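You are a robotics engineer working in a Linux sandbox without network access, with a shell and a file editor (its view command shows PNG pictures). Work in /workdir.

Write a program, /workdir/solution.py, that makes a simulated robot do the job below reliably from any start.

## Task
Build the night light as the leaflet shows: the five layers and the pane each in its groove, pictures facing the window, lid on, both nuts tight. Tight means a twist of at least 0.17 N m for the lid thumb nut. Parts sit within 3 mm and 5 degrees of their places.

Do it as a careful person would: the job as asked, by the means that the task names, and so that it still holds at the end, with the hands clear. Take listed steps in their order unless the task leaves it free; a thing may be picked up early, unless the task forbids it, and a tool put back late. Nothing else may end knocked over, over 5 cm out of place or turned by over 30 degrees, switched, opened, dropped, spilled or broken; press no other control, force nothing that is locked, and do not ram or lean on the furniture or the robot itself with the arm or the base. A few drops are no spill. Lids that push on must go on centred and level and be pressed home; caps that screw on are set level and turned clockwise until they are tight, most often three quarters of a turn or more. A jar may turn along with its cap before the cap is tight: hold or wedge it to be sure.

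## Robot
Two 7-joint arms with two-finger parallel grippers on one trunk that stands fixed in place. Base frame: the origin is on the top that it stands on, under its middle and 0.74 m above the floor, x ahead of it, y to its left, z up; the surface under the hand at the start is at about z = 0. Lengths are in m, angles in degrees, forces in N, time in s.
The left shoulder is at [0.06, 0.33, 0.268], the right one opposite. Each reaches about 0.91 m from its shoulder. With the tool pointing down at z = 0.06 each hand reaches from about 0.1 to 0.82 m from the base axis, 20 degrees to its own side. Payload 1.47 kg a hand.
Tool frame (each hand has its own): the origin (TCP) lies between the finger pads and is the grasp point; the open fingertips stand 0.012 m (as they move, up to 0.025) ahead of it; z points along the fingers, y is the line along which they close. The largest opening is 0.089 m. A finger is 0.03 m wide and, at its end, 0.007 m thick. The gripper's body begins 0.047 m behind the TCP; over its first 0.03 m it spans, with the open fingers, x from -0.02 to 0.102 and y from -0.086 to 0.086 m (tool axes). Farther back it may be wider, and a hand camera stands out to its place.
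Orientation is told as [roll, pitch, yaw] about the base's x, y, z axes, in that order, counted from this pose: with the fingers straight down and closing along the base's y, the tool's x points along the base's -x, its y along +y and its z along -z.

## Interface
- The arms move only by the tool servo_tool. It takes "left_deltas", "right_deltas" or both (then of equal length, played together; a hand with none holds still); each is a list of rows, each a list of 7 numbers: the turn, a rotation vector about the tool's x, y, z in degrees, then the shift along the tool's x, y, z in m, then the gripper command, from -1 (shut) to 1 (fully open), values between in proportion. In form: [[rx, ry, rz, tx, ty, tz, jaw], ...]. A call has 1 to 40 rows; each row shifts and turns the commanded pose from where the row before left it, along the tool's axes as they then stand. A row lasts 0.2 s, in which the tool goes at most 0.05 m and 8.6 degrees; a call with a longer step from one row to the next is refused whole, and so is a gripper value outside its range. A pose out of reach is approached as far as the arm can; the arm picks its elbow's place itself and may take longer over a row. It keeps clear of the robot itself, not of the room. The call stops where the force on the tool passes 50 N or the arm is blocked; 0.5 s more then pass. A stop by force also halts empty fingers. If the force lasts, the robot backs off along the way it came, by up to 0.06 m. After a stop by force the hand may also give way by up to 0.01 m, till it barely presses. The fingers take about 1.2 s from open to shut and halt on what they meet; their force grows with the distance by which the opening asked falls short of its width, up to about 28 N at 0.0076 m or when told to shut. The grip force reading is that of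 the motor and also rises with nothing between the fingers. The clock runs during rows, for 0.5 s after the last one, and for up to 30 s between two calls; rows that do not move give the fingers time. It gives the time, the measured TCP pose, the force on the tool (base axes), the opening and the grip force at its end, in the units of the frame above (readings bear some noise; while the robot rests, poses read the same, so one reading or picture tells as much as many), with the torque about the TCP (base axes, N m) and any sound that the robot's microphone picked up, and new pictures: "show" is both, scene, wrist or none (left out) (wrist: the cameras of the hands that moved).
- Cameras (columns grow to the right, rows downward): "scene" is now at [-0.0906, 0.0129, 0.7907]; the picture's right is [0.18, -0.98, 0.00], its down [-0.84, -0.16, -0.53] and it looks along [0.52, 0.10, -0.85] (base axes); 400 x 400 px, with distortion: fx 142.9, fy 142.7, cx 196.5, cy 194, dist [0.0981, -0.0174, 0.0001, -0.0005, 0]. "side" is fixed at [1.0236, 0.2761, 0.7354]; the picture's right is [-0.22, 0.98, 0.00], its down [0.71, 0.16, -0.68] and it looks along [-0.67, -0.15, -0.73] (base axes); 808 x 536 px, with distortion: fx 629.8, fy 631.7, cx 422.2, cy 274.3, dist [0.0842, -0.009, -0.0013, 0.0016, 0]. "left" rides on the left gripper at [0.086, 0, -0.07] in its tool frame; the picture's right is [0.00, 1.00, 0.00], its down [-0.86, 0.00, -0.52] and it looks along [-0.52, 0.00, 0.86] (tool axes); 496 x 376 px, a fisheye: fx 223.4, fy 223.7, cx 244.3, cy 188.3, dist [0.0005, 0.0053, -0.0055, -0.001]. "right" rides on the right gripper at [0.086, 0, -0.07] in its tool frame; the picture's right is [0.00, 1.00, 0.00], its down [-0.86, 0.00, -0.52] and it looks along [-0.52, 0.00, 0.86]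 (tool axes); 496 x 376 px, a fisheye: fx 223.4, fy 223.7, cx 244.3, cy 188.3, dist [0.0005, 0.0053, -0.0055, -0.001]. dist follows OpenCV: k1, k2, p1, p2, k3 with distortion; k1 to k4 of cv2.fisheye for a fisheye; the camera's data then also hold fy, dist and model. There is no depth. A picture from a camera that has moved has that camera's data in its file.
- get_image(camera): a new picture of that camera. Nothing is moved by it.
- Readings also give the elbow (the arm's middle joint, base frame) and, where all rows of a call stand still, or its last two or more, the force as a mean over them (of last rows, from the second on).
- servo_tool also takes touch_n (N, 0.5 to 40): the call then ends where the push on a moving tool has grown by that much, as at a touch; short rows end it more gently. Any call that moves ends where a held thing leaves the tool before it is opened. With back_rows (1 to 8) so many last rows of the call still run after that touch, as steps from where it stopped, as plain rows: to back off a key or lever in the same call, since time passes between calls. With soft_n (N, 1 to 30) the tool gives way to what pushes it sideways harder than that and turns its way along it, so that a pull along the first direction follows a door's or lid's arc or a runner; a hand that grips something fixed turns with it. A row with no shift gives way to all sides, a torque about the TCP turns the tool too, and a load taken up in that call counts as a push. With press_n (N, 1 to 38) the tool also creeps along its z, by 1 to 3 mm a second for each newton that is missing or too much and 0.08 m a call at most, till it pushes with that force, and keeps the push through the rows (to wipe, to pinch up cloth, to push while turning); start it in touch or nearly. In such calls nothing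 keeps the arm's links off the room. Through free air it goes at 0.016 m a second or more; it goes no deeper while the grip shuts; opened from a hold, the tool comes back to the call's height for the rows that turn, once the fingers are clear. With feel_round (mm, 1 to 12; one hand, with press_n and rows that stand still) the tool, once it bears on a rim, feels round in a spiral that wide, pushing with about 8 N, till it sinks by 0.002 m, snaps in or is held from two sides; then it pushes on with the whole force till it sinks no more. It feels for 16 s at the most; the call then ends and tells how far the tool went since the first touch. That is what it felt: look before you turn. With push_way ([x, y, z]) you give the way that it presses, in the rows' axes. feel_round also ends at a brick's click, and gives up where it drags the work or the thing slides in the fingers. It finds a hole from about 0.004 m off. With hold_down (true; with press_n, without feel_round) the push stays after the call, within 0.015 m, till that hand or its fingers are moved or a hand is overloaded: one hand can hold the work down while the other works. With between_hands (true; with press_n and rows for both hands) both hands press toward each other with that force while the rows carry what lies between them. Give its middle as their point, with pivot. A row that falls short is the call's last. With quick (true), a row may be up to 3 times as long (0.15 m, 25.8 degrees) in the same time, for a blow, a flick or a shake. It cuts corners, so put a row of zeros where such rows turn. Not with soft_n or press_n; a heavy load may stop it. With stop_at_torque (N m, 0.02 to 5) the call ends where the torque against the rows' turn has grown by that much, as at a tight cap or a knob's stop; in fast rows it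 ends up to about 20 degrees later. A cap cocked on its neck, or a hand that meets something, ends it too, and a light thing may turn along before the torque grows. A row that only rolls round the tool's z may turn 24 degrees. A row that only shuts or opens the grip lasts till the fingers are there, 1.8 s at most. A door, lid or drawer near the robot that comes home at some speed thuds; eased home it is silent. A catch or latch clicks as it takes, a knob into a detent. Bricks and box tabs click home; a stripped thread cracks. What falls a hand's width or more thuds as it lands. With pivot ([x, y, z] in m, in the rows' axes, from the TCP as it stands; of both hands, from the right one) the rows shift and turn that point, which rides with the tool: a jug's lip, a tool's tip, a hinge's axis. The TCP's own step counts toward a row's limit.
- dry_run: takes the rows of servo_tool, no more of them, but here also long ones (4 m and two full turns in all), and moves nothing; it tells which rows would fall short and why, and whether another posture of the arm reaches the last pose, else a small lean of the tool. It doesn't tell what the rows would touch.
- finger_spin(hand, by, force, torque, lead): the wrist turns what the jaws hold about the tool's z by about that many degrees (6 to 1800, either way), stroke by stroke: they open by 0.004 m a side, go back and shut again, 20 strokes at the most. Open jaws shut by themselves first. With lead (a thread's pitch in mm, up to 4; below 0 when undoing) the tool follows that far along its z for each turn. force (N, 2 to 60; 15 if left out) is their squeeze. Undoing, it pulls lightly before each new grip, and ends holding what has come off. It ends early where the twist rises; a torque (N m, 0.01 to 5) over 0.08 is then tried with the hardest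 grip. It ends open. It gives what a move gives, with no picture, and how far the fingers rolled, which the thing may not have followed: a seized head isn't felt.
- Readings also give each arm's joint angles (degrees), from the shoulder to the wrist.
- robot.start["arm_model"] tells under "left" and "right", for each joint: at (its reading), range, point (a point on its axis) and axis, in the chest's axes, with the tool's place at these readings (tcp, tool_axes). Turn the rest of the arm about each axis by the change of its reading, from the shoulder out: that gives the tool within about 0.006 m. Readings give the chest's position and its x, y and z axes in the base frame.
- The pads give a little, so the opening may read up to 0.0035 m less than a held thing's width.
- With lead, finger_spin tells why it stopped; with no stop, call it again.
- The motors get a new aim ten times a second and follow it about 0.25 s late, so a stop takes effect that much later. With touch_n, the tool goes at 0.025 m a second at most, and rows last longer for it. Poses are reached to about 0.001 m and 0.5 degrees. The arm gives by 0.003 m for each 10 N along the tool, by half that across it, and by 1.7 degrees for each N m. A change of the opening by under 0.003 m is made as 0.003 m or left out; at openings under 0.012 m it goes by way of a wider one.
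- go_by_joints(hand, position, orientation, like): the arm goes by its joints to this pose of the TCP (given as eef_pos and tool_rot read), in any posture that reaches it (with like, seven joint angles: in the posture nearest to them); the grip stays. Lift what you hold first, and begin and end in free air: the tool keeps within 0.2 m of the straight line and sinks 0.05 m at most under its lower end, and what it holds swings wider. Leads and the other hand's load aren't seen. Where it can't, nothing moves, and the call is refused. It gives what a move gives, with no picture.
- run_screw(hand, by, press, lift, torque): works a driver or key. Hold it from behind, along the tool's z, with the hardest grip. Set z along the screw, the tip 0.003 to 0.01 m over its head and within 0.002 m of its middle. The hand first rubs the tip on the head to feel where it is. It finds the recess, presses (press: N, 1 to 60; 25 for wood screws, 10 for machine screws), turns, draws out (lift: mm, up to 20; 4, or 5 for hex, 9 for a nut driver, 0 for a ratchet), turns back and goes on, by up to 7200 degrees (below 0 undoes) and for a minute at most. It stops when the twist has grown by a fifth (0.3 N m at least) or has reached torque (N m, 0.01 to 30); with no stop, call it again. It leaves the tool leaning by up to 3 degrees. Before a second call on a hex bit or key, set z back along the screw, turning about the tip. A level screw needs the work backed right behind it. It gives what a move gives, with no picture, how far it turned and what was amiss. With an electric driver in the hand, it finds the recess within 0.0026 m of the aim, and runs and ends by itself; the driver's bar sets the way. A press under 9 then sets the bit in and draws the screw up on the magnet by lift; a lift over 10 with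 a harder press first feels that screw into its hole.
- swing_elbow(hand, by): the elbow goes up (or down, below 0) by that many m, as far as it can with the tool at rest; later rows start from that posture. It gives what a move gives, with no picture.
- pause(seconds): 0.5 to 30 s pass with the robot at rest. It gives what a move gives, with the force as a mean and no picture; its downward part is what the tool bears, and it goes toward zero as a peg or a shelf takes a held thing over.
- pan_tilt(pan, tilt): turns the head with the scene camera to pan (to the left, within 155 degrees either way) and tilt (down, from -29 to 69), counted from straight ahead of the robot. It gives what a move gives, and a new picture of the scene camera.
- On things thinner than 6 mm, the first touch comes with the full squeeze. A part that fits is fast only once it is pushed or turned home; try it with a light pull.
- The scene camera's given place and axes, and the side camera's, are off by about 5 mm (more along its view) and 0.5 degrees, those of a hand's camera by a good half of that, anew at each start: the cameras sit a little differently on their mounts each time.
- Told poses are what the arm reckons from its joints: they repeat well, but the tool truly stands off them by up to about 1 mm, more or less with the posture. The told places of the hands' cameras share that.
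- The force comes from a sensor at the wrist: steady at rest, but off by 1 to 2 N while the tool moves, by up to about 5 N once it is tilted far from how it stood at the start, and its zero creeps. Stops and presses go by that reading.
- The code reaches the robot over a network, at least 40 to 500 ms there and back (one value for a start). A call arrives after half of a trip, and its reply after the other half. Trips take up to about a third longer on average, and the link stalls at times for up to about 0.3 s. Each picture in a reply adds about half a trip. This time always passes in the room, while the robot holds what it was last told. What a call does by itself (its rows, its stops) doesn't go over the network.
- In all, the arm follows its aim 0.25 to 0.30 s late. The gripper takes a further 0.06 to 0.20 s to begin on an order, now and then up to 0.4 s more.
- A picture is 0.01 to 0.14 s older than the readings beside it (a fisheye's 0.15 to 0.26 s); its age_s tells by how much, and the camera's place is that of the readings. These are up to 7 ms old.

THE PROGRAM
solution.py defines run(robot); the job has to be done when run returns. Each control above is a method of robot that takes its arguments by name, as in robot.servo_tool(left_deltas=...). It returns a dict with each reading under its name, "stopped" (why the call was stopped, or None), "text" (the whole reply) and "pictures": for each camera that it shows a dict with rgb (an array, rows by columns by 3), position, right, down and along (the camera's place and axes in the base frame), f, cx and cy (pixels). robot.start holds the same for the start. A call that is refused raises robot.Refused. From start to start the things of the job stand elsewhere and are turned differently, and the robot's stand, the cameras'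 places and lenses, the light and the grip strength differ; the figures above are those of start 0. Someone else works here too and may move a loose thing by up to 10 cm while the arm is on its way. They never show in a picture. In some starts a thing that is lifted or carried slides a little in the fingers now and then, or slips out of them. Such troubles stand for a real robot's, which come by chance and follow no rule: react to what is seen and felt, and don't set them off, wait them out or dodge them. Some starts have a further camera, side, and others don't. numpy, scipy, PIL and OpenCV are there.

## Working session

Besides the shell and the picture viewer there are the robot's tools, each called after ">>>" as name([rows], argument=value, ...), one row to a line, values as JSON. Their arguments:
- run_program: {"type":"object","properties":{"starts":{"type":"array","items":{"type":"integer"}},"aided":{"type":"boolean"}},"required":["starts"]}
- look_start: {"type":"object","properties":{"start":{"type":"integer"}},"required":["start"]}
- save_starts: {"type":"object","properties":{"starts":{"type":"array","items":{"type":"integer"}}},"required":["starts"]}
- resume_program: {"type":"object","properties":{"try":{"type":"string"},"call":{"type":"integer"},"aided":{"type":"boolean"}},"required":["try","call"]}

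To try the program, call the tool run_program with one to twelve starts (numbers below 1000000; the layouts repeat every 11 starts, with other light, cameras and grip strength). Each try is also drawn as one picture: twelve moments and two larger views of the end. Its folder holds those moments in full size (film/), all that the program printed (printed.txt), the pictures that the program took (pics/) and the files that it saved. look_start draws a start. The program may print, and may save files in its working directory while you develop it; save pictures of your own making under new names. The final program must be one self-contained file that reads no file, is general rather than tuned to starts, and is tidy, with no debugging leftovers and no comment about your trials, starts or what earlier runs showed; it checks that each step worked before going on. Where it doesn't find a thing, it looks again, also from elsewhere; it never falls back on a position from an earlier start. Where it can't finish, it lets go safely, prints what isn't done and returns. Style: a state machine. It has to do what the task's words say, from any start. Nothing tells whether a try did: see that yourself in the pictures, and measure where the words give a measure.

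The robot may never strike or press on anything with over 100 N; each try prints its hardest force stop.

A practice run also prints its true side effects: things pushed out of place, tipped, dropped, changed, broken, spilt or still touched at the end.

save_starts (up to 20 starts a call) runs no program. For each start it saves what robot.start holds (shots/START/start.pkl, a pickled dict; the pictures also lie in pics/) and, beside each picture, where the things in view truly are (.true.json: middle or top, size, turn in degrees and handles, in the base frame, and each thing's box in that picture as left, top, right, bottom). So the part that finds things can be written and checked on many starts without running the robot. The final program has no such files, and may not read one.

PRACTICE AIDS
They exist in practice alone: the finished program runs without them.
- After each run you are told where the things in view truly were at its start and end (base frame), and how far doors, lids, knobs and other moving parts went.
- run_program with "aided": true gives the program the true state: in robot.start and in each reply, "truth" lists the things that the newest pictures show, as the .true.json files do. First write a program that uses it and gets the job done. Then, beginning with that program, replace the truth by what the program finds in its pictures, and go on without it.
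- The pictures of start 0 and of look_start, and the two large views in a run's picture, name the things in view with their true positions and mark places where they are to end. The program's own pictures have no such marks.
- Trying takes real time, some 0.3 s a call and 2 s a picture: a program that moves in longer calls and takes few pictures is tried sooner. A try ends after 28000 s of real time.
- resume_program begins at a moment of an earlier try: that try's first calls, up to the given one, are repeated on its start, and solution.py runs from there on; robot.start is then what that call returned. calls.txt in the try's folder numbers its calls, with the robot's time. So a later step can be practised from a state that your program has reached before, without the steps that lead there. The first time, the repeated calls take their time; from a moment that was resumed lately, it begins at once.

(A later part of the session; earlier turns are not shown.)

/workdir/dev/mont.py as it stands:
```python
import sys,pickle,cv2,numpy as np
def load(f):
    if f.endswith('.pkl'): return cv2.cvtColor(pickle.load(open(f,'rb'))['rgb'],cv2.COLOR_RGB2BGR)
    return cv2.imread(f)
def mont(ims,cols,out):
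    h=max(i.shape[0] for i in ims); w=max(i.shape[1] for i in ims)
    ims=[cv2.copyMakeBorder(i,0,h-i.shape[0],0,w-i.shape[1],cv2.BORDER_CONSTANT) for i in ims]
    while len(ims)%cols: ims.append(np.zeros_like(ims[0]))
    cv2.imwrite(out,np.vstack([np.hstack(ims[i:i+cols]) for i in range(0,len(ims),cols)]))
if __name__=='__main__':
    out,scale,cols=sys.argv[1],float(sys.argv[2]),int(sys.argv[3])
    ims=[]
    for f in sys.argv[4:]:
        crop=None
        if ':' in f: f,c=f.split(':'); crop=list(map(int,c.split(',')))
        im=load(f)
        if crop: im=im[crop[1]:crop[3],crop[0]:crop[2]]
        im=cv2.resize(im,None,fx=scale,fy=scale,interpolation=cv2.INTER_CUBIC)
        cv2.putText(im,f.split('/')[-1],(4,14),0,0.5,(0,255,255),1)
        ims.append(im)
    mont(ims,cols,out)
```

>>> run_program(starts=[1,2,3,4,5,9], aided=true)

```text
start 1: the program ran to its end; ended at 591 s after 253 calls; force stops 0; side effects: none; picture: runs/014_start1/film.png
truly, at the start (base frame, m): night light case middle [0.439, 0.173, 0.066], turned -179.0 degrees; sky layer middle [0.665, 0.138, 0.054], turned -179.0 degrees; mountain layer middle [0.667, 0.024, 0.054], turned -179.0 degrees; forest layer middle [0.664, 0.214, 0.054], turned -179.0 degrees; cottage layer middle [0.666, 0.062, 0.054], turned -179.0 degrees; meadow layer middle [0.664, 0.176, 0.054], turned -179.0 degrees; night light pane middle [0.666, 0.1, 0.054], turned -179.0 degrees; lamp lid middle [0.222, 0.099, 0.03], turned -179.0 degrees; lid thumb nut middle [0.261, 0.209, 0.013], turned 91.0 degrees; lid thumb nut middle [0.181, 0.208, 0.013], turned 91.0 degrees; night light leaflet middle [0.32, -0.144, 0.133], turned 171.0 degrees; lamp lid board middle [0.221, 0.144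, 0.008], turned -179.0 degrees; layer rack middle [0.665, 0.119, 0.008], turned -179.0 degrees
truly, at the end (base frame, m): night light case middle [0.441, 0.168, 0.066], turned -179.0 degrees; sky layer middle [0.441, 0.13, 0.062], turned -179.0 degrees; mountain layer middle [0.442, 0.146, 0.062], turned -179.0 degrees; forest layer middle [0.442, 0.161, 0.062], turned -179.0 degrees; cottage layer middle [0.441, 0.175, 0.062], turned -179.0 degrees; meadow layer middle [0.44, 0.19, 0.062], turned -179.0 degrees; night light pane middle [0.439, 0.206, 0.062], turned -179.0 degrees; lamp lid middle [0.442, 0.169, 0.126], turned -179.0 degrees; lid thumb nut middle [0.522, 0.169, 0.127], turned 74.0 degrees; lid thumb nut middle [0.36, 0.167, 0.127], turned 86.0 degrees; night light leaflet middle [0.32, -0.144, 0.133], turned 171.0 degrees
.131], 93.0, 0), ([0.181, 0.21, 0.013], 91.0, 0)]
spin t=397 [0.5209, 0.1708, 0.1453] [0.4, 0.6, 179.3] F [-0.4, -0.1, -0.1] [0.03, -0.05, 0.0] g 0.0372 0.1 
fingers rolled: 1080.0 | strokes: 7
spin t=434 [0.5214, 0.1692, 0.1451] [0.3, 0.8, -174.2] F [-0.2, -0.1, -0.1] [0.04, -0.02, 0.0] g 0.0351 0.2 the twist at the wrist rose to the torque asked for
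fingers rolled: 392.0 | strokes: 5 | stopped: the twist at the wrist rose to the torque asked for
[45.4, 49.0, 3.9, 46.3, -2.7, 84.8, 42.5]
   @ nutdone night light case [0.441, 0.168, 0.066] -179.0 0
   @ nutdone sky layer [0.441, 0.13, 0.062] -179.0 0
   @ nutdone mountain layer [0.441, 0.146, 0.062] -179.0 0
   @ nutdone forest layer [0.442, 0.161, 0.062] -179.0 0
   @ nutdone cottage layer [0.441, 0.176, 0.062] -179.0 0
   @ nutdone meadow layer [0.44, 0.191, 0.062] -179.0 0
   @ nutdone night light pane [0.44, 0.206, 0.062] -179.0 0
   @ nutdone lamp lid [0.442, 0.169, 0.126] -179.0 0
   nuts [([0.522, 0.169, 0.127], 74.0, 0), ([0.181, 0.21, 0.013], 91.0, 0)]
   nuts [([0.522, 0.169, 0.127], 74.0, 0), ([0.181, 0.21, 0.013], 91.0, 0)]
   nuts [([0.522, 0.169, 0.127], 74.0, 0), ([0.181, 0.21, 0.013], 91.0, 0)]
grip [0.1811, 0.2118, 0.0308] [0.0, 0.0, 0.0] F [0.0, 0.6, 2.1] [0.06, -0.03, 0.01] g 0.0249 20.8 
   nuts [([0.522, 0.169, 0.127], 74.0, 0), ([0.485, 0.17, 0.192], 99.0, 0)]
   nuts [([0.522, 0.169, 0.127], 74.0, 0), ([0.36, 0.167, 0.152], 103.0, 0)]
   in hand [  0.   -0.3 -18. ]
settled 6 [ 0.4  -0.16  0.2   0.   -0.1  -0.1 ] [0.3599, 0.1664, 0.1632] [0.0, -0.1, 0.9] F [-0.4, -0.1, -0.3] [0.04, -0.03, 0.0] g 0.0243 21.1 
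go [0.3595 0.1666 0.14  ] [0. 0. 1.] -> [0.3594, 0.1666, 0.1487] [0.0, -0.1, 0.9] F [-0.4, 0.0, 0.5] [0.03, -0.06, 0.01] g 0.024 20.5 stopped in row 9 (right hand): the force on the tool changed by as much as was asked; the commanded pose now lies on the row's line, as far along as the tool got
   nuts [([0.522, 0.169, 0.127], 74.0, 0), ([0.36, 0.167, 0.131], 107.0, 0)]
spin t=546 [0.3599, 0.1667, 0.1457] [0.2, 0.5, -179.4] F [0.0, -0.1, 0.1] [0.04, 0.02, 0.01] g 0.0363 0.0 
fingers rolled: 1080.0 | strokes: 7
spin t=581 [0.3592, 0.1664, 0.1448] [0.2, 0.0, -162.3] F [-0.1, -0.1, 0.2] [0.03, -0.01, 0.01] g 0.0351 0.0 the twist at the wrist rose to the torque asked for
fingers rolled: 373.0 | strokes: 5 | stopped: the twist at the wrist rose to the torque asked for
[45.5, 22.3, 16.5, 90.0, -6.9, 68.8, 45.6]
   nuts [([0.522, 0.169, 0.127], 74.0, 0), ([0.36, 0.167, 0.127], 86.0, 0)]

start 2: the program ran to its end; ended at 574 s after 246 calls; force stops 0; side effects: none; picture: runs/014_start2/film.png
truly, at the start (base frame, m): night light case middle [0.456, 0.124, 0.066], turned 165.0 degrees; sky layer middle [0.67, 0.134, 0.054], turned 180.0 degrees; mountain layer middle [0.67, 0.02, 0.054], turned -180.0 degrees; forest layer middle [0.67, 0.21, 0.054], turned 180.0 degrees; cottage layer middle [0.67, 0.058, 0.054], turned 180.0 degrees; meadow layer middle [0.67, 0.172, 0.054], turned 180.0 degrees; night light pane middle [0.67, 0.096, 0.054], turned 180.0 degrees; lamp lid middle [0.166, 0.101, 0.03], turned 169.0 degrees; lid thumb nut middle [0.226, 0.201, 0.013], turned 79.0 degrees; lid thumb nut middle [0.148, 0.217, 0.013], turned 79.0 degrees; night light leaflet middle [0.355, -0.159, 0.133], turned 167.0 degrees; lamp lid board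 middle [0.175, 0.145, 0.008], turned 169.0 degrees
truly, at the end (base frame, m): night light case middle [0.456, 0.123, 0.066], turned 152.0 degrees; sky layer middle [0.438, 0.091, 0.062], turned 152.0 degrees; mountain layer middle [0.446, 0.103, 0.062], turned 152.0 degrees; forest layer middle [0.452, 0.117, 0.062], turned 152.0 degrees; cottage layer middle [0.459, 0.131, 0.062], turned 152.0 degrees; meadow layer middle [0.466, 0.143, 0.062], turned 152.0 degrees; night light pane middle [0.473, 0.157, 0.062], turned 152.0 degrees; lamp lid middle [0.455, 0.123, 0.126], turned 152.0 degrees; lid thumb nut middle [0.528, 0.086, 0.127], turned 39.0 degrees; lid thumb nut middle [0.384, 0.161, 0.127], turned 25.0 degrees; night light leaflet middle [0.355, -0.159, 0.133], turned 167.0 degrees
1, 7.0, 67.9, -4.2, 76.4, 22.0]
   @ nutdone night light case [0.459, 0.132, 0.066] 158.0 0
   @ nutdone sky layer [0.444, 0.098, 0.062] 158.0 0
   @ nutdone mountain layer [0.451, 0.111, 0.062] 158.0 0
   @ nutdone forest layer [0.456, 0.125, 0.062] 158.0 0
   @ nutdone cottage layer [0.461, 0.14, 0.062] 158.0 0
   @ nutdone meadow layer [0.467, 0.153, 0.062] 158.0 0
   @ nutdone night light pane [0.473, 0.167, 0.062] 158.0 0
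   @ nutdone lamp lid [0.458, 0.132, 0.126] 158.0 0
   nuts [([0.534, 0.101, 0.127], 45.0, 0), ([0.148, 0.217, 0.013], 79.0, 0)]
   nuts [([0.534, 0.101, 0.127], 45.0, 0), ([0.148, 0.217, 0.013], 79.0, 0)]
   nuts [([0.534, 0.101, 0.127], 45.0, 0), ([0.148, 0.217, 0.013], 79.0, 0)]
grip [0.1475, 0.2175, 0.0313] [-0.1, 0.1, -0.1] F [-0.2, 0.4, 1.4] [0.04, -0.06, -0.01] g 0.0245 27.5 
   nuts [([0.534, 0.101, 0.127], 45.0, 0), ([0.5, 0.114, 0.19], 55.0, 1)]
   nuts [([0.534, 0.101, 0.127], 45.0, 0), ([0.384, 0.161, 0.15], 55.0, 1)]
   in hand [  1.2  -0.7 -18.6]
settled 2 [-0.14 -0.14 -0.4   0.04  0.09 -0.2 ] [0.382, 0.1629, 0.1626] [0.0, 0.1, -22.2] F [-0.5, -0.3, -0.1] [0.06, -0.08, -0.02] g 0.0245 27.9 
go [0.3822 0.163  0.14  ] [  0.   0. -22.] -> [0.3823, 0.1628, 0.1491] [0.0, 0.1, -22.2] F [-0.4, -0.3, 0.6] [0.07, -0.05, 0.0] g 0.0232 28.4 stopped in row 10 (right hand): the force on the tool changed by as much as was asked; the commanded pose now lies on the row's line, as far along as the tool got
   nuts [([0.534, 0.101, 0.127], 45.0, 0), ([0.383, 0.162, 0.131], 43.0, 0)]
spin t=528 [0.3828, 0.1614, 0.1459] [0.6, 0.3, 157.9] F [-0.4, -0.4, 0.3] [0.08, -0.06, -0.01] g 0.0353 0.0 
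fingers rolled: 1080.0 | strokes: 7
spin t=564 [0.3817, 0.1611, 0.1453] [0.6, 0.3, -177.0] F [-0.5, -0.5, 0.2] [0.09, -0.1, 0.0] g 0.0353 0.2 the twist at the wrist rose to the torque asked for
fingers rolled: 376.0 | strokes: 4 | stopped: the twist at the wrist rose to the torque asked for
[46.3, 23.6, 13.0, 87.7, -5.4, 69.4, 57.3]
   @ nutdone night light case [0.456, 0.123, 0.066] 152.0 0
   @ nutdone sky layer [0.438, 0.091, 0.062] 152.0 0
   @ nutdone mountain layer [0.446, 0.103, 0.062] 152.0 0
   @ nutdone forest layer [0.452, 0.117, 0.062] 152.0 0
   @ nutdone cottage layer [0.459, 0.131, 0.062] 152.0 0
   @ nutdone meadow layer [0.466, 0.143, 0.062] 152.0 0
   @ nutdone night light pane [0.473, 0.157, 0.062] 152.0 0
   @ nutdone lamp lid [0.455, 0.123, 0.126] 152.0 0
   nuts [([0.528, 0.086, 0.127], 39.0, 0), ([0.384, 0.161, 0.127], 25.0, 0)]

start 3: the program ran to its end; ended at 424 s after 224 calls; force stops 0; side effects: none; picture: runs/014_start3/film.png
truly, at the start (base frame, m): night light case middle [0.462, 0.128, 0.066], turned -162.0 degrees; sky layer middle [0.67, 0.138, 0.054], turned -179.0 degrees; mountain layer middle [0.672, 0.024, 0.054], turned -179.0 degrees; forest layer middle [0.668, 0.214, 0.054], turned -179.0 degrees; cottage layer middle [0.671, 0.062, 0.054], turned -179.0 degrees; meadow layer middle [0.669, 0.176, 0.054], turned -179.0 degrees; night light pane middle [0.671, 0.1, 0.054], turned -179.0 degrees; lamp lid middle [0.24, 0.124, 0.03], turned -174.0 degrees; lid thumb nut middle [0.268, 0.238, 0.013], turned 96.0 degrees; lid thumb nut middle [0.189, 0.229, 0.013], turned 96.0 degrees; night light leaflet middle [0.419, -0.147, 0.133], turned -177.0 degrees; lamp lid board middle [0.235,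 0.169, 0.008], turned -174.0 degrees; layer rack middle [0.67, 0.119, 0.008], turned -179.0 degrees
truly, at the end (base frame, m): 
nuts [([0.505, 0.143, 0.19], 122.0, 1), ([0.189, 0.229, 0.013], 96.0, 0)]
   nuts [([0.54, 0.154, 0.15], 122.0, 1), ([0.189, 0.229, 0.013], 96.0, 0)]
   in hand [  0.8   0.9 -18.3]
settled 2 [-0.01  0.26 -0.1  -0.16  0.16 -0.1 ] [0.5385, 0.1531, 0.1629] [-0.1, 0.2, 17.9] F [0.3, 0.8, -0.4] [-0.12, 0.04, 0.02] g 0.0239 27.5 
go [0.5385 0.1529 0.14  ] [ 0.  0. 18.] -> [0.5392, 0.1532, 0.1487] [-0.2, 0.2, 17.9] F [1.2, 1.0, 0.3] [-0.12, 0.09, 0.03] g 0.0231 28.0 stopped in row 10 (right hand): the force on the tool changed by as much as was asked; the commanded pose now lies on the row's line, as far along as the tool got
   nuts [([0.539, 0.154, 0.131], 132.0, 0), ([0.189, 0.229, 0.013], 96.0, 0)]
spin t=359 [0.5382, 0.1511, 0.1465] [-0.2, -0.6, -162.6] F [0.6, 0.4, 0.0] [-0.06, 0.09, 0.01] g 0.0353 0.1 
fingers rolled: 1080.0 | strokes: 7
spin t=396 [0.5393, 0.1487, 0.145] [-0.4, -0.8, -132.8] F [0.8, 0.4, -0.1] [-0.06, 0.13, 0.01] g 0.0353 0.1 the twist at the wrist rose to the torque asked for
fingers rolled: 387.0 | strokes: 5 | stopped: the twist at the wrist rose to the torque asked for
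[40.2, 48.2, 10.2, 48.2, -7.4, 84.1, 0.6]
   @ nutdone night light case [0.461, 0.128, 0.066] -165.0 0
   @ nutdone sky layer [0.471, 0.092, 0.062] -165.0 0
   @ nutdone mountain layer [0.466, 0.107, 0.062] -165.0 0
   @ nutdone forest layer [0.463, 0.121, 0.062] -165.0 0
   @ nutdone cottage layer [0.459, 0.135, 0.062] -165.0 0
   @ nutdone meadow layer [0.455, 0.15, 0.062] -165.0 0
   @ nutdone night light pane [0.451, 0.164, 0.062] -165.0 0
   @ nutdone lamp lid [0.461, 0.128, 0.126] -165.0 0
   nuts [([0.539, 0.15, 0.127], 114.0, 0), ([0.189, 0.229, 0.013], 96.0, 0)]
   nuts [([0.539, 0.15, 0.127], 114.0, 0), ([0.189, 0.229, 0.013], 96.0, 0)]
   nuts [([0.539, 0.15, 0.127], 114.0, 0), ([0.189, 0.229, 0.013], 96.0, 0)]
grip [0.188, 0.2294, 0.0309] [0.1, 0.2, 0.0] F [0.3, 0.3, 0.2] [-0.05, 0.05, 0.01] g 0.0248 27.7 
LOST nutcarry t0=414.3 t=417.3 [0.266, 0.1529, 0.1183] [0.2, 0.1, -0.1] F [0.5, 0.3, -0.8] [-0.05, 0.08, 0.0] g 0.0 14.4 stopped in row 13 (right hand): the held thing left the tool; the commanded pose is now the measured one
stopped in row 13 (right hand): the held thing left the tool; the commanded pose is now the measured one
   nuts [([0.539, 0.15, 0.127], 114.0, 0), ([0.189, 0.229, 0.013], 96.0, 0)]
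   nuts [([0.539, 0.15, 0.127], 114.0, 0), ([0.189, 0.229, 0.013], 96.0, 0)]
   nuts [([0.539, 0.15, 0.127], 114.0, 0), ([0.189, 0.229, 0.013], 96.0, 0)]

start 4: the program ran to its end; ended at 549 s after 235 calls; force stops 0; side effects: none; picture: runs/014_start4/film.png
truly, at the start (base frame, m): night light case middle [0.453, 0.132, 0.066], turned 150.0 degrees; sky layer middle [0.67, 0.134, 0.054], turned -180.0 degrees; mountain layer middle [0.67, 0.02, 0.054], turned -180.0 degrees; forest layer middle [0.67, 0.21, 0.054], turned -180.0 degrees; cottage layer middle [0.67, 0.058, 0.054], turned -180.0 degrees; meadow layer middle [0.67, 0.172, 0.054], turned -180.0 degrees; night light pane middle [0.67, 0.096, 0.054], turned -180.0 degrees; lamp lid middle [0.206, 0.102, 0.03], turned -171.0 degrees; lid thumb nut middle [0.228, 0.217, 0.013], turned 99.0 degrees; lid thumb nut middle [0.149, 0.204, 0.013], turned 99.0 degrees; night light leaflet middle [0.423, -0.163, 0.133], turned -179.0 degrees; lamp lid board middle [0.199, 0.147, 0.008], turned -171.0 degrees
truly, at the end (base frame, m): night light case middle [0.452, 0.131, 0.066], turned 146.0 degrees; sky layer middle [0.431, 0.1, 0.062], turned 146.0 degrees; mountain layer middle [0.439, 0.113, 0.062], turned 146.0 degrees; forest layer middle [0.671, 0.207, 0.054], turned -180.0 degrees; cottage layer middle [0.457, 0.137, 0.062], turned 146.0 degrees; meadow layer middle [0.465, 0.149, 0.062], turned 146.0 degrees; night light pane middle [0.473, 0.162, 0.062], turned 146.0 degrees; lamp lid middle [0.451, 0.131, 0.126], turned 146.0 degrees; lid thumb nut middle [0.519, 0.086, 0.127], turned 49.0 degrees; lid thumb nut middle [0.385, 0.176, 0.127], turned 49.0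 degrees; night light leaflet middle [0.423, -0.163, 0.133], turned -179.0 degrees
d for
fingers rolled: 387.0 | strokes: 5 | stopped: the twist at the wrist rose to the torque asked for
[40.1, 31.8, 2.9, 74.7, -1.6, 73.5, 58.6]
   @ nutdone night light case [0.453, 0.134, 0.066] 148.0 0
   @ nutdone sky layer [0.433, 0.102, 0.062] 148.0 0
   @ nutdone mountain layer [0.44, 0.115, 0.062] 148.0 0
   @ nutdone cottage layer [0.457, 0.14, 0.062] 148.0 0
   @ nutdone meadow layer [0.465, 0.153, 0.062] 148.0 0
   @ nutdone night light pane [0.473, 0.166, 0.062] 148.0 0
   @ nutdone lamp lid [0.452, 0.134, 0.126] 148.0 0
   nuts [([0.522, 0.091, 0.127], 51.0, 0), ([0.149, 0.204, 0.013], 99.0, 0)]
   nuts [([0.522, 0.091, 0.127], 51.0, 0), ([0.149, 0.204, 0.013], 99.0, 0)]
   nuts [([0.522, 0.091, 0.127], 51.0, 0), ([0.149, 0.204, 0.013], 99.0, 0)]
grip [0.1489, 0.2031, 0.0311] [0.1, 0.0, 0.2] F [-0.7, 0.8, 2.7] [-0.08, -0.1, 0.02] g 0.0244 27.5 
   nuts [([0.522, 0.091, 0.127], 51.0, 0), ([0.492, 0.11, 0.192], 69.0, 0)]
   nuts [([0.522, 0.091, 0.127], 51.0, 0), ([0.384, 0.176, 0.151], 69.0, 0)]
   in hand [ -0.2  -0.2 -18.8]
settled 1 [ 0.19 -0.35 -0.    0.08 -0.05 -0.  ] [0.3841, 0.1768, 0.163] [0.1, 0.0, -32.0] F [-0.3, -0.1, -0.1] [0.01, -0.05, 0.02] g 0.0244 28.2 
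go [0.3839 0.1772 0.14  ] [  0.   0. -32.] -> [0.3839, 0.1767, 0.149] [0.0, 0.0, -32.0] F [-0.4, 0.3, 0.3] [-0.05, -0.03, 0.03] g 0.0244 27.9 stopped in row 10 (right hand): the force on the tool changed by as much as was asked; the commanded pose now lies on the row's line, as far along as the tool got
   nuts [([0.522, 0.091, 0.127], 51.0, 0), ([0.384, 0.176, 0.131], 69.0, 0)]
spin t=502 [0.3842, 0.1766, 0.1465] [0.5, -0.3, 147.1] F [-0.3, 0.0, -0.3] [-0.01, -0.07, 0.01] g 0.0373 0.0 
fingers rolled: 1080.0 | strokes: 7
spin t=539 [0.3842, 0.177, 0.1453] [0.5, -0.5, 162.0] F [-0.5, 0.1, -0.2] [-0.01, -0.07, 0.01] g 0.0353 0.1 the twist at the wrist rose to the torque asked for
fingers rolled: 392.0 | strokes: 4 | stopped: the twist at the wrist rose to the torque asked for
[51.1, 26.6, 8.3, 83.1, -4.0, 70.8, 77.9]
   @ nutdone night light case [0.452, 0.131, 0.066] 146.0 0
   @ nutdone sky layer [0.431, 0.1, 0.062] 146.0 0
   @ nutdone mountain layer [0.439, 0.113, 0.062] 146.0 0
   @ nutdone cottage layer [0.457, 0.137, 0.062] 146.0 0
   @ nutdone meadow layer [0.465, 0.149, 0.062] 146.0 0
   @ nutdone night light pane [0.473, 0.162, 0.062] 146.0 0
   @ nutdone lamp lid [0.451, 0.131, 0.126] 146.0 0
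   nuts [([0.519, 0.086, 0.127], 49.0, 0), ([0.385, 0.176, 0.127], 49.0, 0)]

start 5: the program ran to its end; ended at 544 s after 229 calls; force stops 0; side effects: none; picture: runs/014_start5/film.png
truly, at the start (base frame, m): night light case middle [0.449, 0.146, 0.066], turned -167.0 degrees; sky layer middle [0.67, 0.134, 0.054], turned -180.0 degrees; mountain layer middle [0.67, 0.02, 0.054], turned -180.0 degrees; forest layer middle [0.67, 0.21, 0.054], turned -180.0 degrees; cottage layer middle [0.67, 0.058, 0.054], turned -180.0 degrees; meadow layer middle [0.67, 0.172, 0.054], turned -180.0 degrees; night light pane middle [0.67, 0.096, 0.054], turned -180.0 degrees; lamp lid middle [0.18, 0.068, 0.03], turned 171.0 degrees; lid thumb nut middle [0.236, 0.17, 0.013], turned 81.0 degrees; lid thumb nut middle [0.157, 0.182, 0.013], turned 81.0 degrees; night light leaflet middle [0.495, -0.162, 0.133], turned 171.0 degrees; layer rack middle [0.67, 0.115, 0.008], turned -180.0 degrees; lamp lid board middle [0.187, 0.112, 0.008], turned 171.0 degrees; yellow t-shirt middle [0.846, -0.152, 0.023], its own corners (two of the hem, then the upper outer ends) [[0.935, -0.133, 0.002], [0.865, -0.074, 0.015], [0.791, -0.065, 0.011], [0.881, -0.254, 0.001]], the middle of its top edge [0.739, -0.12, 0.014], 24% lying open
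truly, at the end (base frame, m): night light case middle [0.447, 0.138, 0.066], turned -180.0 degrees; sky layer middle [0.447, 0.1, 0.062], turned -180.0 degrees; mountain layer middle [0.447, 0.115, 0.062], turned -180.0 degrees; forest layer middle [0.671, 0.213, 0.054], turned -180.0 degrees; cottage layer middle [0.672, 0.058, 0.054], turned -180.0 degrees; meadow layer middle [0.447, 0.161, 0.062], turned -180.0 degrees; night light pane middle [0.447, 0.175, 0.062], turned -180.0 degrees; lamp lid middle [0.448, 0.138, 0.126], turned -180.0 degrees; lid thumb nut middle [0.528, 0.138, 0.127], turned 61.0 degrees; lid thumb nut middle [0.366, 0.137, 0.127], turned 62.0 degrees; night light leaflet middle [0.495, -0.162, 0.133], turned 171.0 degrees
g 0.0359 0.1 the twist at the wrist rose to the torque asked for
fingers rolled: 368.0 | strokes: 5 | stopped: the twist at the wrist rose to the torque asked for
[41.4, 48.4, 11.0, 47.8, -8.1, 84.1, 3.0]
   @ nutdone night light case [0.446, 0.149, 0.066] -171.0 0
   @ nutdone sky layer [0.452, 0.112, 0.062] -171.0 0
   @ nutdone mountain layer [0.45, 0.127, 0.062] -170.0 0
   @ nutdone meadow layer [0.443, 0.172, 0.062] -171.0 0
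   @ nutdone night light pane [0.44, 0.186, 0.062] -171.0 0
   @ nutdone lamp lid [0.447, 0.15, 0.126] -171.0 0
   nuts [([0.526, 0.163, 0.127], 69.0, 0), ([0.157, 0.183, 0.013], 81.0, 0)]
   nuts [([0.526, 0.163, 0.127], 69.0, 0), ([0.157, 0.183, 0.013], 81.0, 0)]
   nuts [([0.526, 0.163, 0.127], 69.0, 0), ([0.157, 0.183, 0.013], 81.0, 0)]
grip [0.1562, 0.1816, 0.0311] [0.0, 0.0, 0.4] F [-0.1, -1.5, 3.8] [-0.03, 0.06, 0.01] g 0.0239 27.8 
   @ nutcase lamp lid board [0.184, 0.119, 0.008] 169.0 0
   nuts [([0.526, 0.163, 0.127], 69.0, 0), ([0.49, 0.156, 0.191], 84.0, 0)]
   nuts [([0.526, 0.163, 0.127], 69.0, 0), ([0.366, 0.136, 0.15], 83.0, 0)]
   in hand [  0.   -0.1 -19.1]
settled 0 [ 0.38 -0.25 -0.8   0.02 -0.1   0.2 ] [0.3659, 0.136, 0.1622] [0.0, -0.1, 9.2] F [0.5, -0.4, -0.3] [0.07, 0.07, 0.01] g 0.0239 28.0 
go [0.3655 0.1363 0.14  ] [0. 0. 9.] -> [0.3662, 0.1359, 0.1489] [0.0, -0.1, 9.2] F [0.5, -0.2, 0.3] [0.04, 0.07, 0.01] g 0.0235 28.1 stopped in row 9 (right hand): the force on the tool changed by as much as was asked; the commanded pose now lies on the row's line, as far along as the tool got
   nuts [([0.526, 0.163, 0.127], 69.0, 0), ([0.366, 0.136, 0.13], 82.0, 0)]
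spin t=489 [0.3659, 0.1363, 0.1455] [0.7, 0.7, -170.9] F [0.4, -0.4, 0.0] [0.07, 0.06, -0.01] g 0.0359 0.0 
fingers rolled: 1080.0 | strokes: 7
spin t=534 [0.3651, 0.1368, 0.1454] [1.0, 0.4, -139.9] F [0.3, -0.3, -0.2] [0.06, 0.04, -0.01] g 0.0353 0.0 the twist at the wrist rose to the torque asked for
fingers rolled: 380.0 | strokes: 6 | stopped: the twist at the wrist rose to the torque asked for
[38.4, 18.3, 21.6, 96.1, -7.6, 67.1, 21.9]
   @ nutdone night light case [0.447, 0.138, 0.066] -180.0 0
   @ nutdone sky layer [0.447, 0.1, 0.062] -180.0 0
   @ nutdone mountain layer [0.447, 0.115, 0.062] -180.0 0
   @ nutdone meadow layer [0.447, 0.161, 0.062] -180.0 0
   @ nutdone night light pane [0.447, 0.175, 0.062] -180.0 0
   @ nutdone lamp lid [0.448, 0.138, 0.126] -180.0 0
   nuts [([0.528, 0.138, 0.127], 61.0, 0), ([0.366, 0.137, 0.127], 62.0, 0)]

start 9: the program ran to its end; ended at 593 s after 249 calls; force stops 0; side effects: none; picture: runs/014_start9/film.png
truly, at the start (base frame, m): night light case middle [0.451, 0.111, 0.066], turned 155.0 degrees; sky layer middle [0.67, 0.134, 0.054], turned 180.0 degrees; mountain layer middle [0.67, 0.02, 0.054], turned -180.0 degrees; forest layer middle [0.67, 0.21, 0.054], turned 180.0 degrees; cottage layer middle [0.67, 0.058, 0.054], turned 180.0 degrees; meadow layer middle [0.67, 0.172, 0.054], turned 180.0 degrees; night light pane middle [0.67, 0.096, 0.054], turned 180.0 degrees; lamp lid middle [0.183, 0.108, 0.03], turned 173.0 degrees; lid thumb nut middle [0.237, 0.212, 0.013], turned 83.0 degrees; lid thumb nut middle [0.158, 0.222, 0.013], turned 83.0 degrees; night light leaflet middle [0.307, -0.126, 0.133], turned 178.0 degrees; lamp lid board middle [0.189, 0.152, 0.008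], turned 173.0 degrees
truly, at the end (base frame, m): night light case middle [0.451, 0.106, 0.066], turned 150.0 degrees; sky layer middle [0.433, 0.073, 0.062], turned 150.0 degrees; mountain layer middle [0.439, 0.087, 0.062], turned 150.0 degrees; forest layer middle [0.447, 0.101, 0.062], turned 150.0 degrees; cottage layer middle [0.455, 0.114, 0.062], turned 150.0 degrees; meadow layer middle [0.463, 0.125, 0.062], turned 149.0 degrees; night light pane middle [0.47, 0.139, 0.062], turned 149.0 degrees; lamp lid middle [0.452, 0.106, 0.126], turned 149.0 degrees; lid thumb nut middle [0.521, 0.065, 0.127], turned 34.0 degrees; lid thumb nut middle [0.382, 0.147, 0.127], turned 20.0 degrees; night light leaflet middle [0.307, -0.126, 0.133], turned 178.0 degrees
t=397 [0.525, 0.0764, 0.1467] [0.0, -0.2, 154.9] F [0.2, 0.4, 0.5] [-0.08, 0.02, 0.0] g 0.0376 0.1 
fingers rolled: 1080.0 | strokes: 7
spin t=434 [0.5249, 0.0765, 0.1451] [0.1, -0.3, 150.9] F [0.2, 0.1, 0.1] [-0.01, 0.02, -0.01] g 0.0372 0.2 the twist at the wrist rose to the torque asked for
fingers rolled: 397.0 | strokes: 5 | stopped: the twist at the wrist rose to the torque asked for
[41.9, 29.8, -1.0, 77.8, 0.5, 72.4, 70.1]
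   nuts [([0.525, 0.076, 0.127], 39.0, 0), ([0.158, 0.222, 0.013], 83.0, 0)]
   nuts [([0.525, 0.076, 0.127], 39.0, 0), ([0.158, 0.222, 0.013], 83.0, 0)]
   nuts [([0.525, 0.076, 0.127], 39.0, 0), ([0.158, 0.222, 0.013], 83.0, 0)]
grip [0.1581, 0.2223, 0.0312] [0.0, -0.1, 0.0] F [-0.7, -0.3, 2.9] [-0.01, 0.03, 0.02] g 0.0244 22.3 
   @ nutcase lamp lid board [0.186, 0.158, 0.008] 170.0 0
   nuts [([0.525, 0.076, 0.127], 39.0, 0), ([0.492, 0.093, 0.19], 52.0, 0)]
   nuts [([0.525, 0.076, 0.127], 39.0, 0), ([0.378, 0.146, 0.149], 52.0, 0)]
   in hand [ -1.3   0.2 -19.1]
settled 2 [-0.26 -0.1  -0.3   0.   -0.    0.  ] [0.379, 0.1448, 0.1627] [0.0, 0.0, -25.0] F [0.3, 0.0, -0.1] [-0.01, 0.05, 0.0] g 0.024 23.2 
go [0.3793 0.1449 0.14  ] [  0.   0. -25.] -> [0.3787, 0.1447, 0.149] [0.0, 0.0, -25.0] F [-0.3, -0.2, 0.6] [-0.05, 0.01, 0.0] g 0.0232 23.8 stopped in row 9 (right hand): the force on the tool changed by as much as was asked; the commanded pose now lies on the row's line, as far along as the tool got
   nuts [([0.525, 0.077, 0.127], 39.0, 0), ([0.378, 0.145, 0.131], 40.0, 0)]
spin t=546 [0.3799, 0.1474, 0.1465] [0.9, 0.7, 155.0] F [0.3, 0.1, 0.4] [-0.01, 0.05, 0.0] g 0.0352 0.0 
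fingers rolled: 1080.0 | strokes: 7
spin t=582 [0.3793, 0.1477, 0.1454] [1.0, 0.7, 178.0] F [0.2, 0.3, 0.1] [-0.05, 0.03, -0.01] g 0.0352 0.1 the twist at the wrist rose to the torque asked for
fingers rolled: 377.0 | strokes: 4 | stopped: the twist at the wrist rose to the torque asked for
[45.6, 21.1, 12.9, 91.4, -5.0, 68.3, 61.5]
   @ nutdone night light case [0.451, 0.106, 0.066] 150.0 0
   @ nutdone sky layer [0.433, 0.073, 0.062] 150.0 0
   @ nutdone mountain layer [0.439, 0.087, 0.062] 150.0 0
   @ nutdone forest layer [0.447, 0.101, 0.062] 150.0 0
   @ nutdone cottage layer [0.455, 0.114, 0.062] 150.0 0
   @ nutdone meadow layer [0.463, 0.125, 0.062] 149.0 0
   @ nutdone night light pane [0.47, 0.139, 0.062] 149.0 0
   @ nutdone lamp lid [0.452, 0.106, 0.126] 149.0 0
   nuts [([0.521, 0.065, 0.127], 34.0, 0), ([0.382, 0.147, 0.127], 20.0, 0)]
```

```bash
cd /workdir; ls runs; grep -H -E "LOST|in hand|SHORT|NOT IN|SKIP|  stop|spin t|felt" runs/01[4-9]*/printed.txt | cut -c1-230
```

```text
002_start0
003_start0
004_start0
005_start0
006_start0
007_start0
008_start0
009_start0
010_start0
011_start0
012_start0
013_start1
014_start1
014_start2
014_start3
014_start4
014_start5
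014_start9
runs/014_start1/printed.txt:   in hand [ -0.3   0.3 -56.6] 0
runs/014_start1/printed.txt:   in hand [ -1.1  -0.3 -56.7] 0
runs/014_start1/printed.txt:   in hand [ -1.    0.1 -56.7] 0
runs/014_start1/printed.txt:   in hand [ -0.5  -0.2 -56.7] 0
runs/014_start1/printed.txt:   in hand [  0.8   0.1 -56.7] 0
runs/014_start1/printed.txt:   in hand [ -0.1  -0.5 -56.8] 0
runs/014_start1/printed.txt:   in hand [ -0.4  -0.4 -19.3] 0.0 0
runs/014_start1/printed.txt:   in hand [ -0.7  -0.3 -18.6]
runs/014_start1/printed.txt:felt [0.5207, 0.1715, 0.1467] [-0.3, -0.6, -1.3] F [0.3, -5.0, 5.6] [-0.06, 0.0, 0.02] g 0.0249 21.1 
runs/014_start1/printed.txt:spin t=397 [0.5209, 0.1708, 0.1453] [0.4, 0.6, 179.3] F [-0.4, -0.1, -0.1] [0.03, -0.05, 0.0] g 0.0372 0.1 
runs/014_start1/printed.txt:spin t=434 [0.5214, 0.1692, 0.1451] [0.3, 0.8, -174.2] F [-0.2, -0.1, -0.1] [0.04, -0.02, 0.0] g 0.0351 0.2 the twist at the wrist rose to the torque asked for
runs/014_start1/printed.txt:   in hand [  0.   -0.3 -18. ]
runs/014_start1/printed.txt:spin t=546 [0.3599, 0.1667, 0.1457] [0.2, 0.5, -179.4] F [0.0, -0.1, 0.1] [0.04, 0.02, 0.01] g 0.0363 0.0 
runs/014_start1/printed.txt:spin t=581 [0.3592, 0.1664, 0.1448] [0.2, 0.0, -162.3] F [-0.1, -0.1, 0.2] [0.03, -0.01, 0.01] g 0.0351 0.0 the twist at the wrist rose to the torque asked for
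runs/014_start2/printed.txt:   in hand [  0.2  -0.4 -57.5] 0
runs/014_start2/printed.txt:   in hand [  0.4  -0.3 -57.1] 0
runs/014_start2/printed.txt:   in hand [ -0.2  -0.6 -57.3] 0
runs/014_start2/printed.txt:   in hand [  0.5   0.1 -57.4] 0
runs/014_start2/printed.txt:   in hand [  0.6  -0.6 -57.2] 0
runs/014_start2/printed.txt:   in hand [  0.5   0.  -57.3] 0
runs/014_start2/printed.txt:   in hand [  1.4  -0.6 -20.5] 0.0 0
runs/014_start2/printed.txt:   in hand [ -0.5   0.5 -18.9]
runs/014_start2/printed.txt:felt [0.5344, 0.1013, 0.1492] [0.1, -0.3, -15.2] F [0.2, 0.5, 0.2] [0.09, -0.06, 0.01] g 0.0245 28.3 stopped in row 3 (right hand): it sank and bears again, or is held from two sides; the commanded pose
runs/014_start2/printed.txt:spin t=382 [0.5345, 0.1011, 0.1461] [0.1, 0.6, 165.1] F [-0.2, -0.2, 0.2] [0.05, -0.05, -0.01] g 0.036 0.0 
runs/014_start2/printed.txt:spin t=420 [0.5348, 0.1014, 0.1454] [0.3, 1.0, -157.6] F [-0.3, -0.2, 0.1] [0.06, -0.05, -0.01] g 0.0353 0.1 the twist at the wrist rose to the torque asked for
runs/014_start2/printed.txt:   in hand [  1.2  -0.7 -18.6]
runs/014_start2/printed.txt:spin t=528 [0.3828, 0.1614, 0.1459] [0.6, 0.3, 157.9] F [-0.4, -0.4, 0.3] [0.08, -0.06, -0.01] g 0.0353 0.0 
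runs/014_start2/printed.txt:spin t=564 [0.3817, 0.1611, 0.1453] [0.6, 0.3, -177.0] F [-0.5, -0.5, 0.2] [0.09, -0.1, 0.0] g 0.0353 0.2 the twist at the wrist rose to the torque asked for
runs/014_start3/printed.txt:   in hand [  0.3  -0.6 -57. ] 0
runs/014_start3/printed.txt:   in hand [  0.5  -0.7 -58.2] 0
runs/014_start3/printed.txt:   in hand [ -0.3  -0.4 -56.6] 0
runs/014_start3/printed.txt:   in hand [  0.7  -0.9 -56.4] 0
runs/014_start3/printed.txt:   in hand [ -0.2  -0.1 -55.8] 0
runs/014_start3/printed.txt:   in hand [ -0.2  -0.5 -56.7] 0
runs/014_start3/printed.txt:   in hand [  1.2  -0.3 -19.6] 0.0 0
runs/014_start3/printed.txt:   in hand [  0.8   0.9 -18.3]
runs/014_start3/printed.txt:spin t=359 [0.5382, 0.1511, 0.1465] [-0.2, -0.6, -162.6] F [0.6, 0.4, 0.0] [-0.06, 0.09, 0.01] g 0.0353 0.1 
runs/014_start3/printed.txt:spin t=396 [0.5393, 0.1487, 0.145] [-0.4, -0.8, -132.8] F [0.8, 0.4, -0.1] [-0.06, 0.13, 0.01] g 0.0353 0.1 the twist at the wrist rose to the torque asked for
runs/014_start3/printed.txt:LOST nutcarry t0=414.3 t=417.3 [0.266, 0.1529, 0.1183] [0.2, 0.1, -0.1] F [0.5, 0.3, -0.8] [-0.05, 0.08, 0.0] g 0.0 14.4 stopped in row 13 (right hand): the held thing left the tool; the commanded pose 
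runs/014_start4/printed.txt:   in hand [ -0.7   0.5 -56. ] 0
runs/014_start4/printed.txt:   in hand [ -0.2   0.3 -56.1] 0
runs/014_start4/printed.txt:LOST lift2 t0=95.4 t=97.2 [0.67, 0.2101, 0.1756] [0.0, 0.2, -179.7] F [0.2, -0.4, 0.1] [0.05, 0.03, -0.01] g 0.0 22.8 stopped in row 7 (left hand): the held thing left the tool; the commanded pose is no
runs/014_start4/printed.txt:   in hand [ -0.5   0.  -56.8] 0
runs/014_start4/printed.txt:   in hand [  0.2   0.3 -56.6] 0
runs/014_start4/printed.txt:   in hand [  0.6   0.2 -59.5] 0
runs/014_start4/printed.txt:   in hand [  0.7   0.1 -18.9] 0.0 0
runs/014_start4/printed.txt:   in hand [  0.1   0.1 -19.2]
runs/014_start4/printed.txt:spin t=355 [0.5235, 0.0913, 0.1461] [-0.7, -0.1, 149.3] F [-0.2, 0.1, -0.2] [-0.02, -0.05, 0.01] g 0.037 0.1 
runs/014_start4/printed.txt:spin t=393 [0.5236, 0.0901, 0.1452] [-0.7, -0.1, 164.4] F [-0.4, -0.2, -0.3] [0.03, -0.07, 0.01] g 0.036 0.0 the twist at the wrist rose to the torque asked for
runs/014_start4/printed.txt:   in hand [ -0.2  -0.2 -18.8]
runs/014_start4/printed.txt:spin t=502 [0.3842, 0.1766, 0.1465] [0.5, -0.3, 147.1] F [-0.3, 0.0, -0.3] [-0.01, -0.07, 0.01] g 0.0373 0.0 
runs/014_start4/printed.txt:spin t=539 [0.3842, 0.177, 0.1453] [0.5, -0.5, 162.0] F [-0.5, 0.1, -0.2] [-0.01, -0.07, 0.01] g 0.0353 0.1 the twist at the wrist rose to the torque asked for
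runs/014_start5/printed.txt:   in hand [  1.1   0.4 -56.1] 0
runs/014_start5/printed.txt:   in hand [  1.    0.3 -56. ] 0
runs/014_start5/printed.txt:LOST lift2 t0=97.5 t=99.0 [0.6692, 0.2111, 0.1554] [-0.1, 0.0, -179.7] F [0.0, 0.0, 0.1] [0.0, 0.02, -0.01] g 0.0 22.9 stopped in row 5 (left hand): the held thing left the tool; the commanded pose is n
runs/014_start5/printed.txt:LOST lift3 t0=111.2 t=112.7 [0.67, 0.0582, 0.1563] [-0.1, 0.1, 179.7] F [0.4, 0.4, -0.1] [-0.06, 0.04, 0.0] g 0.0 22.9 stopped in row 5 (left hand): the held thing left the tool; the commanded pose is n
runs/014_start5/printed.txt:   in hand [  0.    0.5 -56.2] 0
runs/014_start5/printed.txt:   in hand [  0.3  -0.4 -56.7] 0
runs/014_start5/printed.txt:   in hand [  0.6  -0.3 -17.9] 0.0 0
runs/014_start5/printed.txt:   in hand [  0.1   0.3 -18.2]
runs/014_start5/printed.txt:spin t=348 [0.528, 0.1633, 0.1466] [-0.1, -0.4, -167.4] F [0.2, -0.1, -0.1] [0.01, 0.04, 0.01] g 0.0372 0.0 
runs/014_start5/printed.txt:spin t=386 [0.5279, 0.1627, 0.1453] [-0.1, -0.3, -133.5] F [0.0, -0.2, 0.1] [0.02, 0.0, 0.01] g 0.0359 0.1 the twist at the wrist rose to the torque asked for
runs/014_start5/printed.txt:   in hand [  0.   -0.1 -19.1]
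runs/014_start5/printed.txt:spin t=489 [0.3659, 0.1363, 0.1455] [0.7, 0.7, -170.9] F [0.4, -0.4, 0.0] [0.07, 0.06, -0.01] g 0.0359 0.0 
runs/014_start5/printed.txt:spin t=534 [0.3651, 0.1368, 0.1454] [1.0, 0.4, -139.9] F [0.3, -0.3, -0.2] [0.06, 0.04, -0.01] g 0.0353 0.0 the twist at the wrist rose to the torque asked for
runs/014_start9/printed.txt:   in hand [ -0.5  -0.4 -54.6] 0
runs/014_start9/printed.txt:   in hand [  0.2  -0.2 -56. ] 0
runs/014_start9/printed.txt:   in hand [  0.5  -0.2 -56.5] 0
runs/014_start9/printed.txt:   in hand [  1.    0.1 -57.5] 0
runs/014_start9/printed.txt:   in hand [ -0.2  -0.2 -56.5] 0
runs/014_start9/printed.txt:   in hand [  0.1  -0.5 -56.3] 0
runs/014_start9/printed.txt:   in hand [  0.   -0.6 -19.2] 0.0 0
runs/014_start9/printed.txt:   in hand [ -0.2   0.9 -19.6]
runs/014_start9/printed.txt:spin t=397 [0.525, 0.0764, 0.1467] [0.0, -0.2, 154.9] F [0.2, 0.4, 0.5] [-0.08, 0.02, 0.0] g 0.0376 0.1 
runs/014_start9/printed.txt:spin t=434 [0.5249, 0.0765, 0.1451] [0.1, -0.3, 150.9] F [0.2, 0.1, 0.1] [-0.01, 0.02, -0.01] g 0.0372 0.2 the twist at the wrist rose to the torque asked for
runs/014_start9/printed.txt:   in hand [ -1.3   0.2 -19.1]
runs/014_start9/printed.txt:spin t=546 [0.3799, 0.1474, 0.1465] [0.9, 0.7, 155.0] F [0.3, 0.1, 0.4] [-0.01, 0.05, 0.0] g 0.0352 0.0 
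runs/014_start9/printed.txt:spin t=582 [0.3793, 0.1477, 0.1454] [1.0, 0.7, 178.0] F [0.2, 0.3, 0.1] [-0.05, 0.03, -0.01] g 0.0352 0.1 the twist at the wrist rose to the torque asked for
```

```bash
cd /workdir && ls runs/014_start3/ | tail -12; python dev/mont.py v1.png 1.2 2 runs/014_start3/p*_lost_nutcarry.pkl runs/014_start3/p*_lost_side_nutcarry.pkl runs/014_start3/p*lost2_side_nutcarry.pkl $(ls runs/014_start3/film/* | tail -1); grep -h -A4 "LOST lift" runs/014_start[45]/printed.txt | cut -c1-200
```

```text
p37_nutcase.pkl
p38_nuthover.pkl
p39_nutdown.pkl
p40_nutdone.pkl
p41_nuts.pkl
p42_nut.pkl
p43_lost_nutcarry.pkl
p44_lost_side_nutcarry.pkl
p45_lost2_side_nutcarry.pkl
pics
printed.txt
solution.py
LOST lift2 t0=95.4 t=97.2 [0.67, 0.2101, 0.1756] [0.0, 0.2, -179.7] F [0.2, -0.4, 0.1] [0.05, 0.03, -0.01] g 0.0 22.8 stopped in row 7 (left hand): the held thing left the tool; the commanded pose is 
stopped in row 7 (left hand): the held thing left the tool; the commanded pose is now the measured one
   @ lost_lift2 forest layer [0.671, 0.207, 0.054] -180.0 4
grip [0.6699, 0.058, 0.1105] [0.0, 0.0, 179.9] F [-0.6, 0.0, 2.0] [0.01, 0.12, 0.0] g 0.0026 24.9 
   @ hover3 cottage layer [0.456, 0.138, 0.175] 150.0 0
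--
LOST lift2 t0=97.5 t=99.0 [0.6692, 0.2111, 0.1554] [-0.1, 0.0, -179.7] F [0.0, 0.0, 0.1] [0.0, 0.02, -0.01] g 0.0 22.9 stopped in row 5 (left hand): the held thing left the tool; the commanded pose is
stopped in row 5 (left hand): the held thing left the tool; the commanded pose is now the measured one
   @ lost_lift2 forest layer [0.671, 0.213, 0.054] -180.0 4
grip [0.6701, 0.0581, 0.1097] [-0.1, 0.1, 179.8] F [0.2, 0.1, 0.2] [-0.03, 0.02, -0.01] g 0.0027 24.9 
LOST lift3 t0=111.2 t=112.7 [0.67, 0.0582, 0.1563] [-0.1, 0.1, 179.7] F [0.4, 0.4, -0.1] [-0.06, 0.04, 0.0] g 0.0 22.9 stopped in row 5 (left hand): the held thing left the tool; the commanded pose is
stopped in row 5 (left hand): the held thing left the tool; the commanded pose is now the measured one
   @ lost_lift3 cottage layer [0.672, 0.057, 0.054] -180.0 1
grip [0.6699, 0.1718, 0.1095] [-0.1, 0.1, 179.9] F [0.0, -0.1, 0.5] [0.04, 0.0, 0.0] g 0.0027 24.3 
   @ hover4 meadow layer [0.444, 0.168, 0.175] -167.0 0
```

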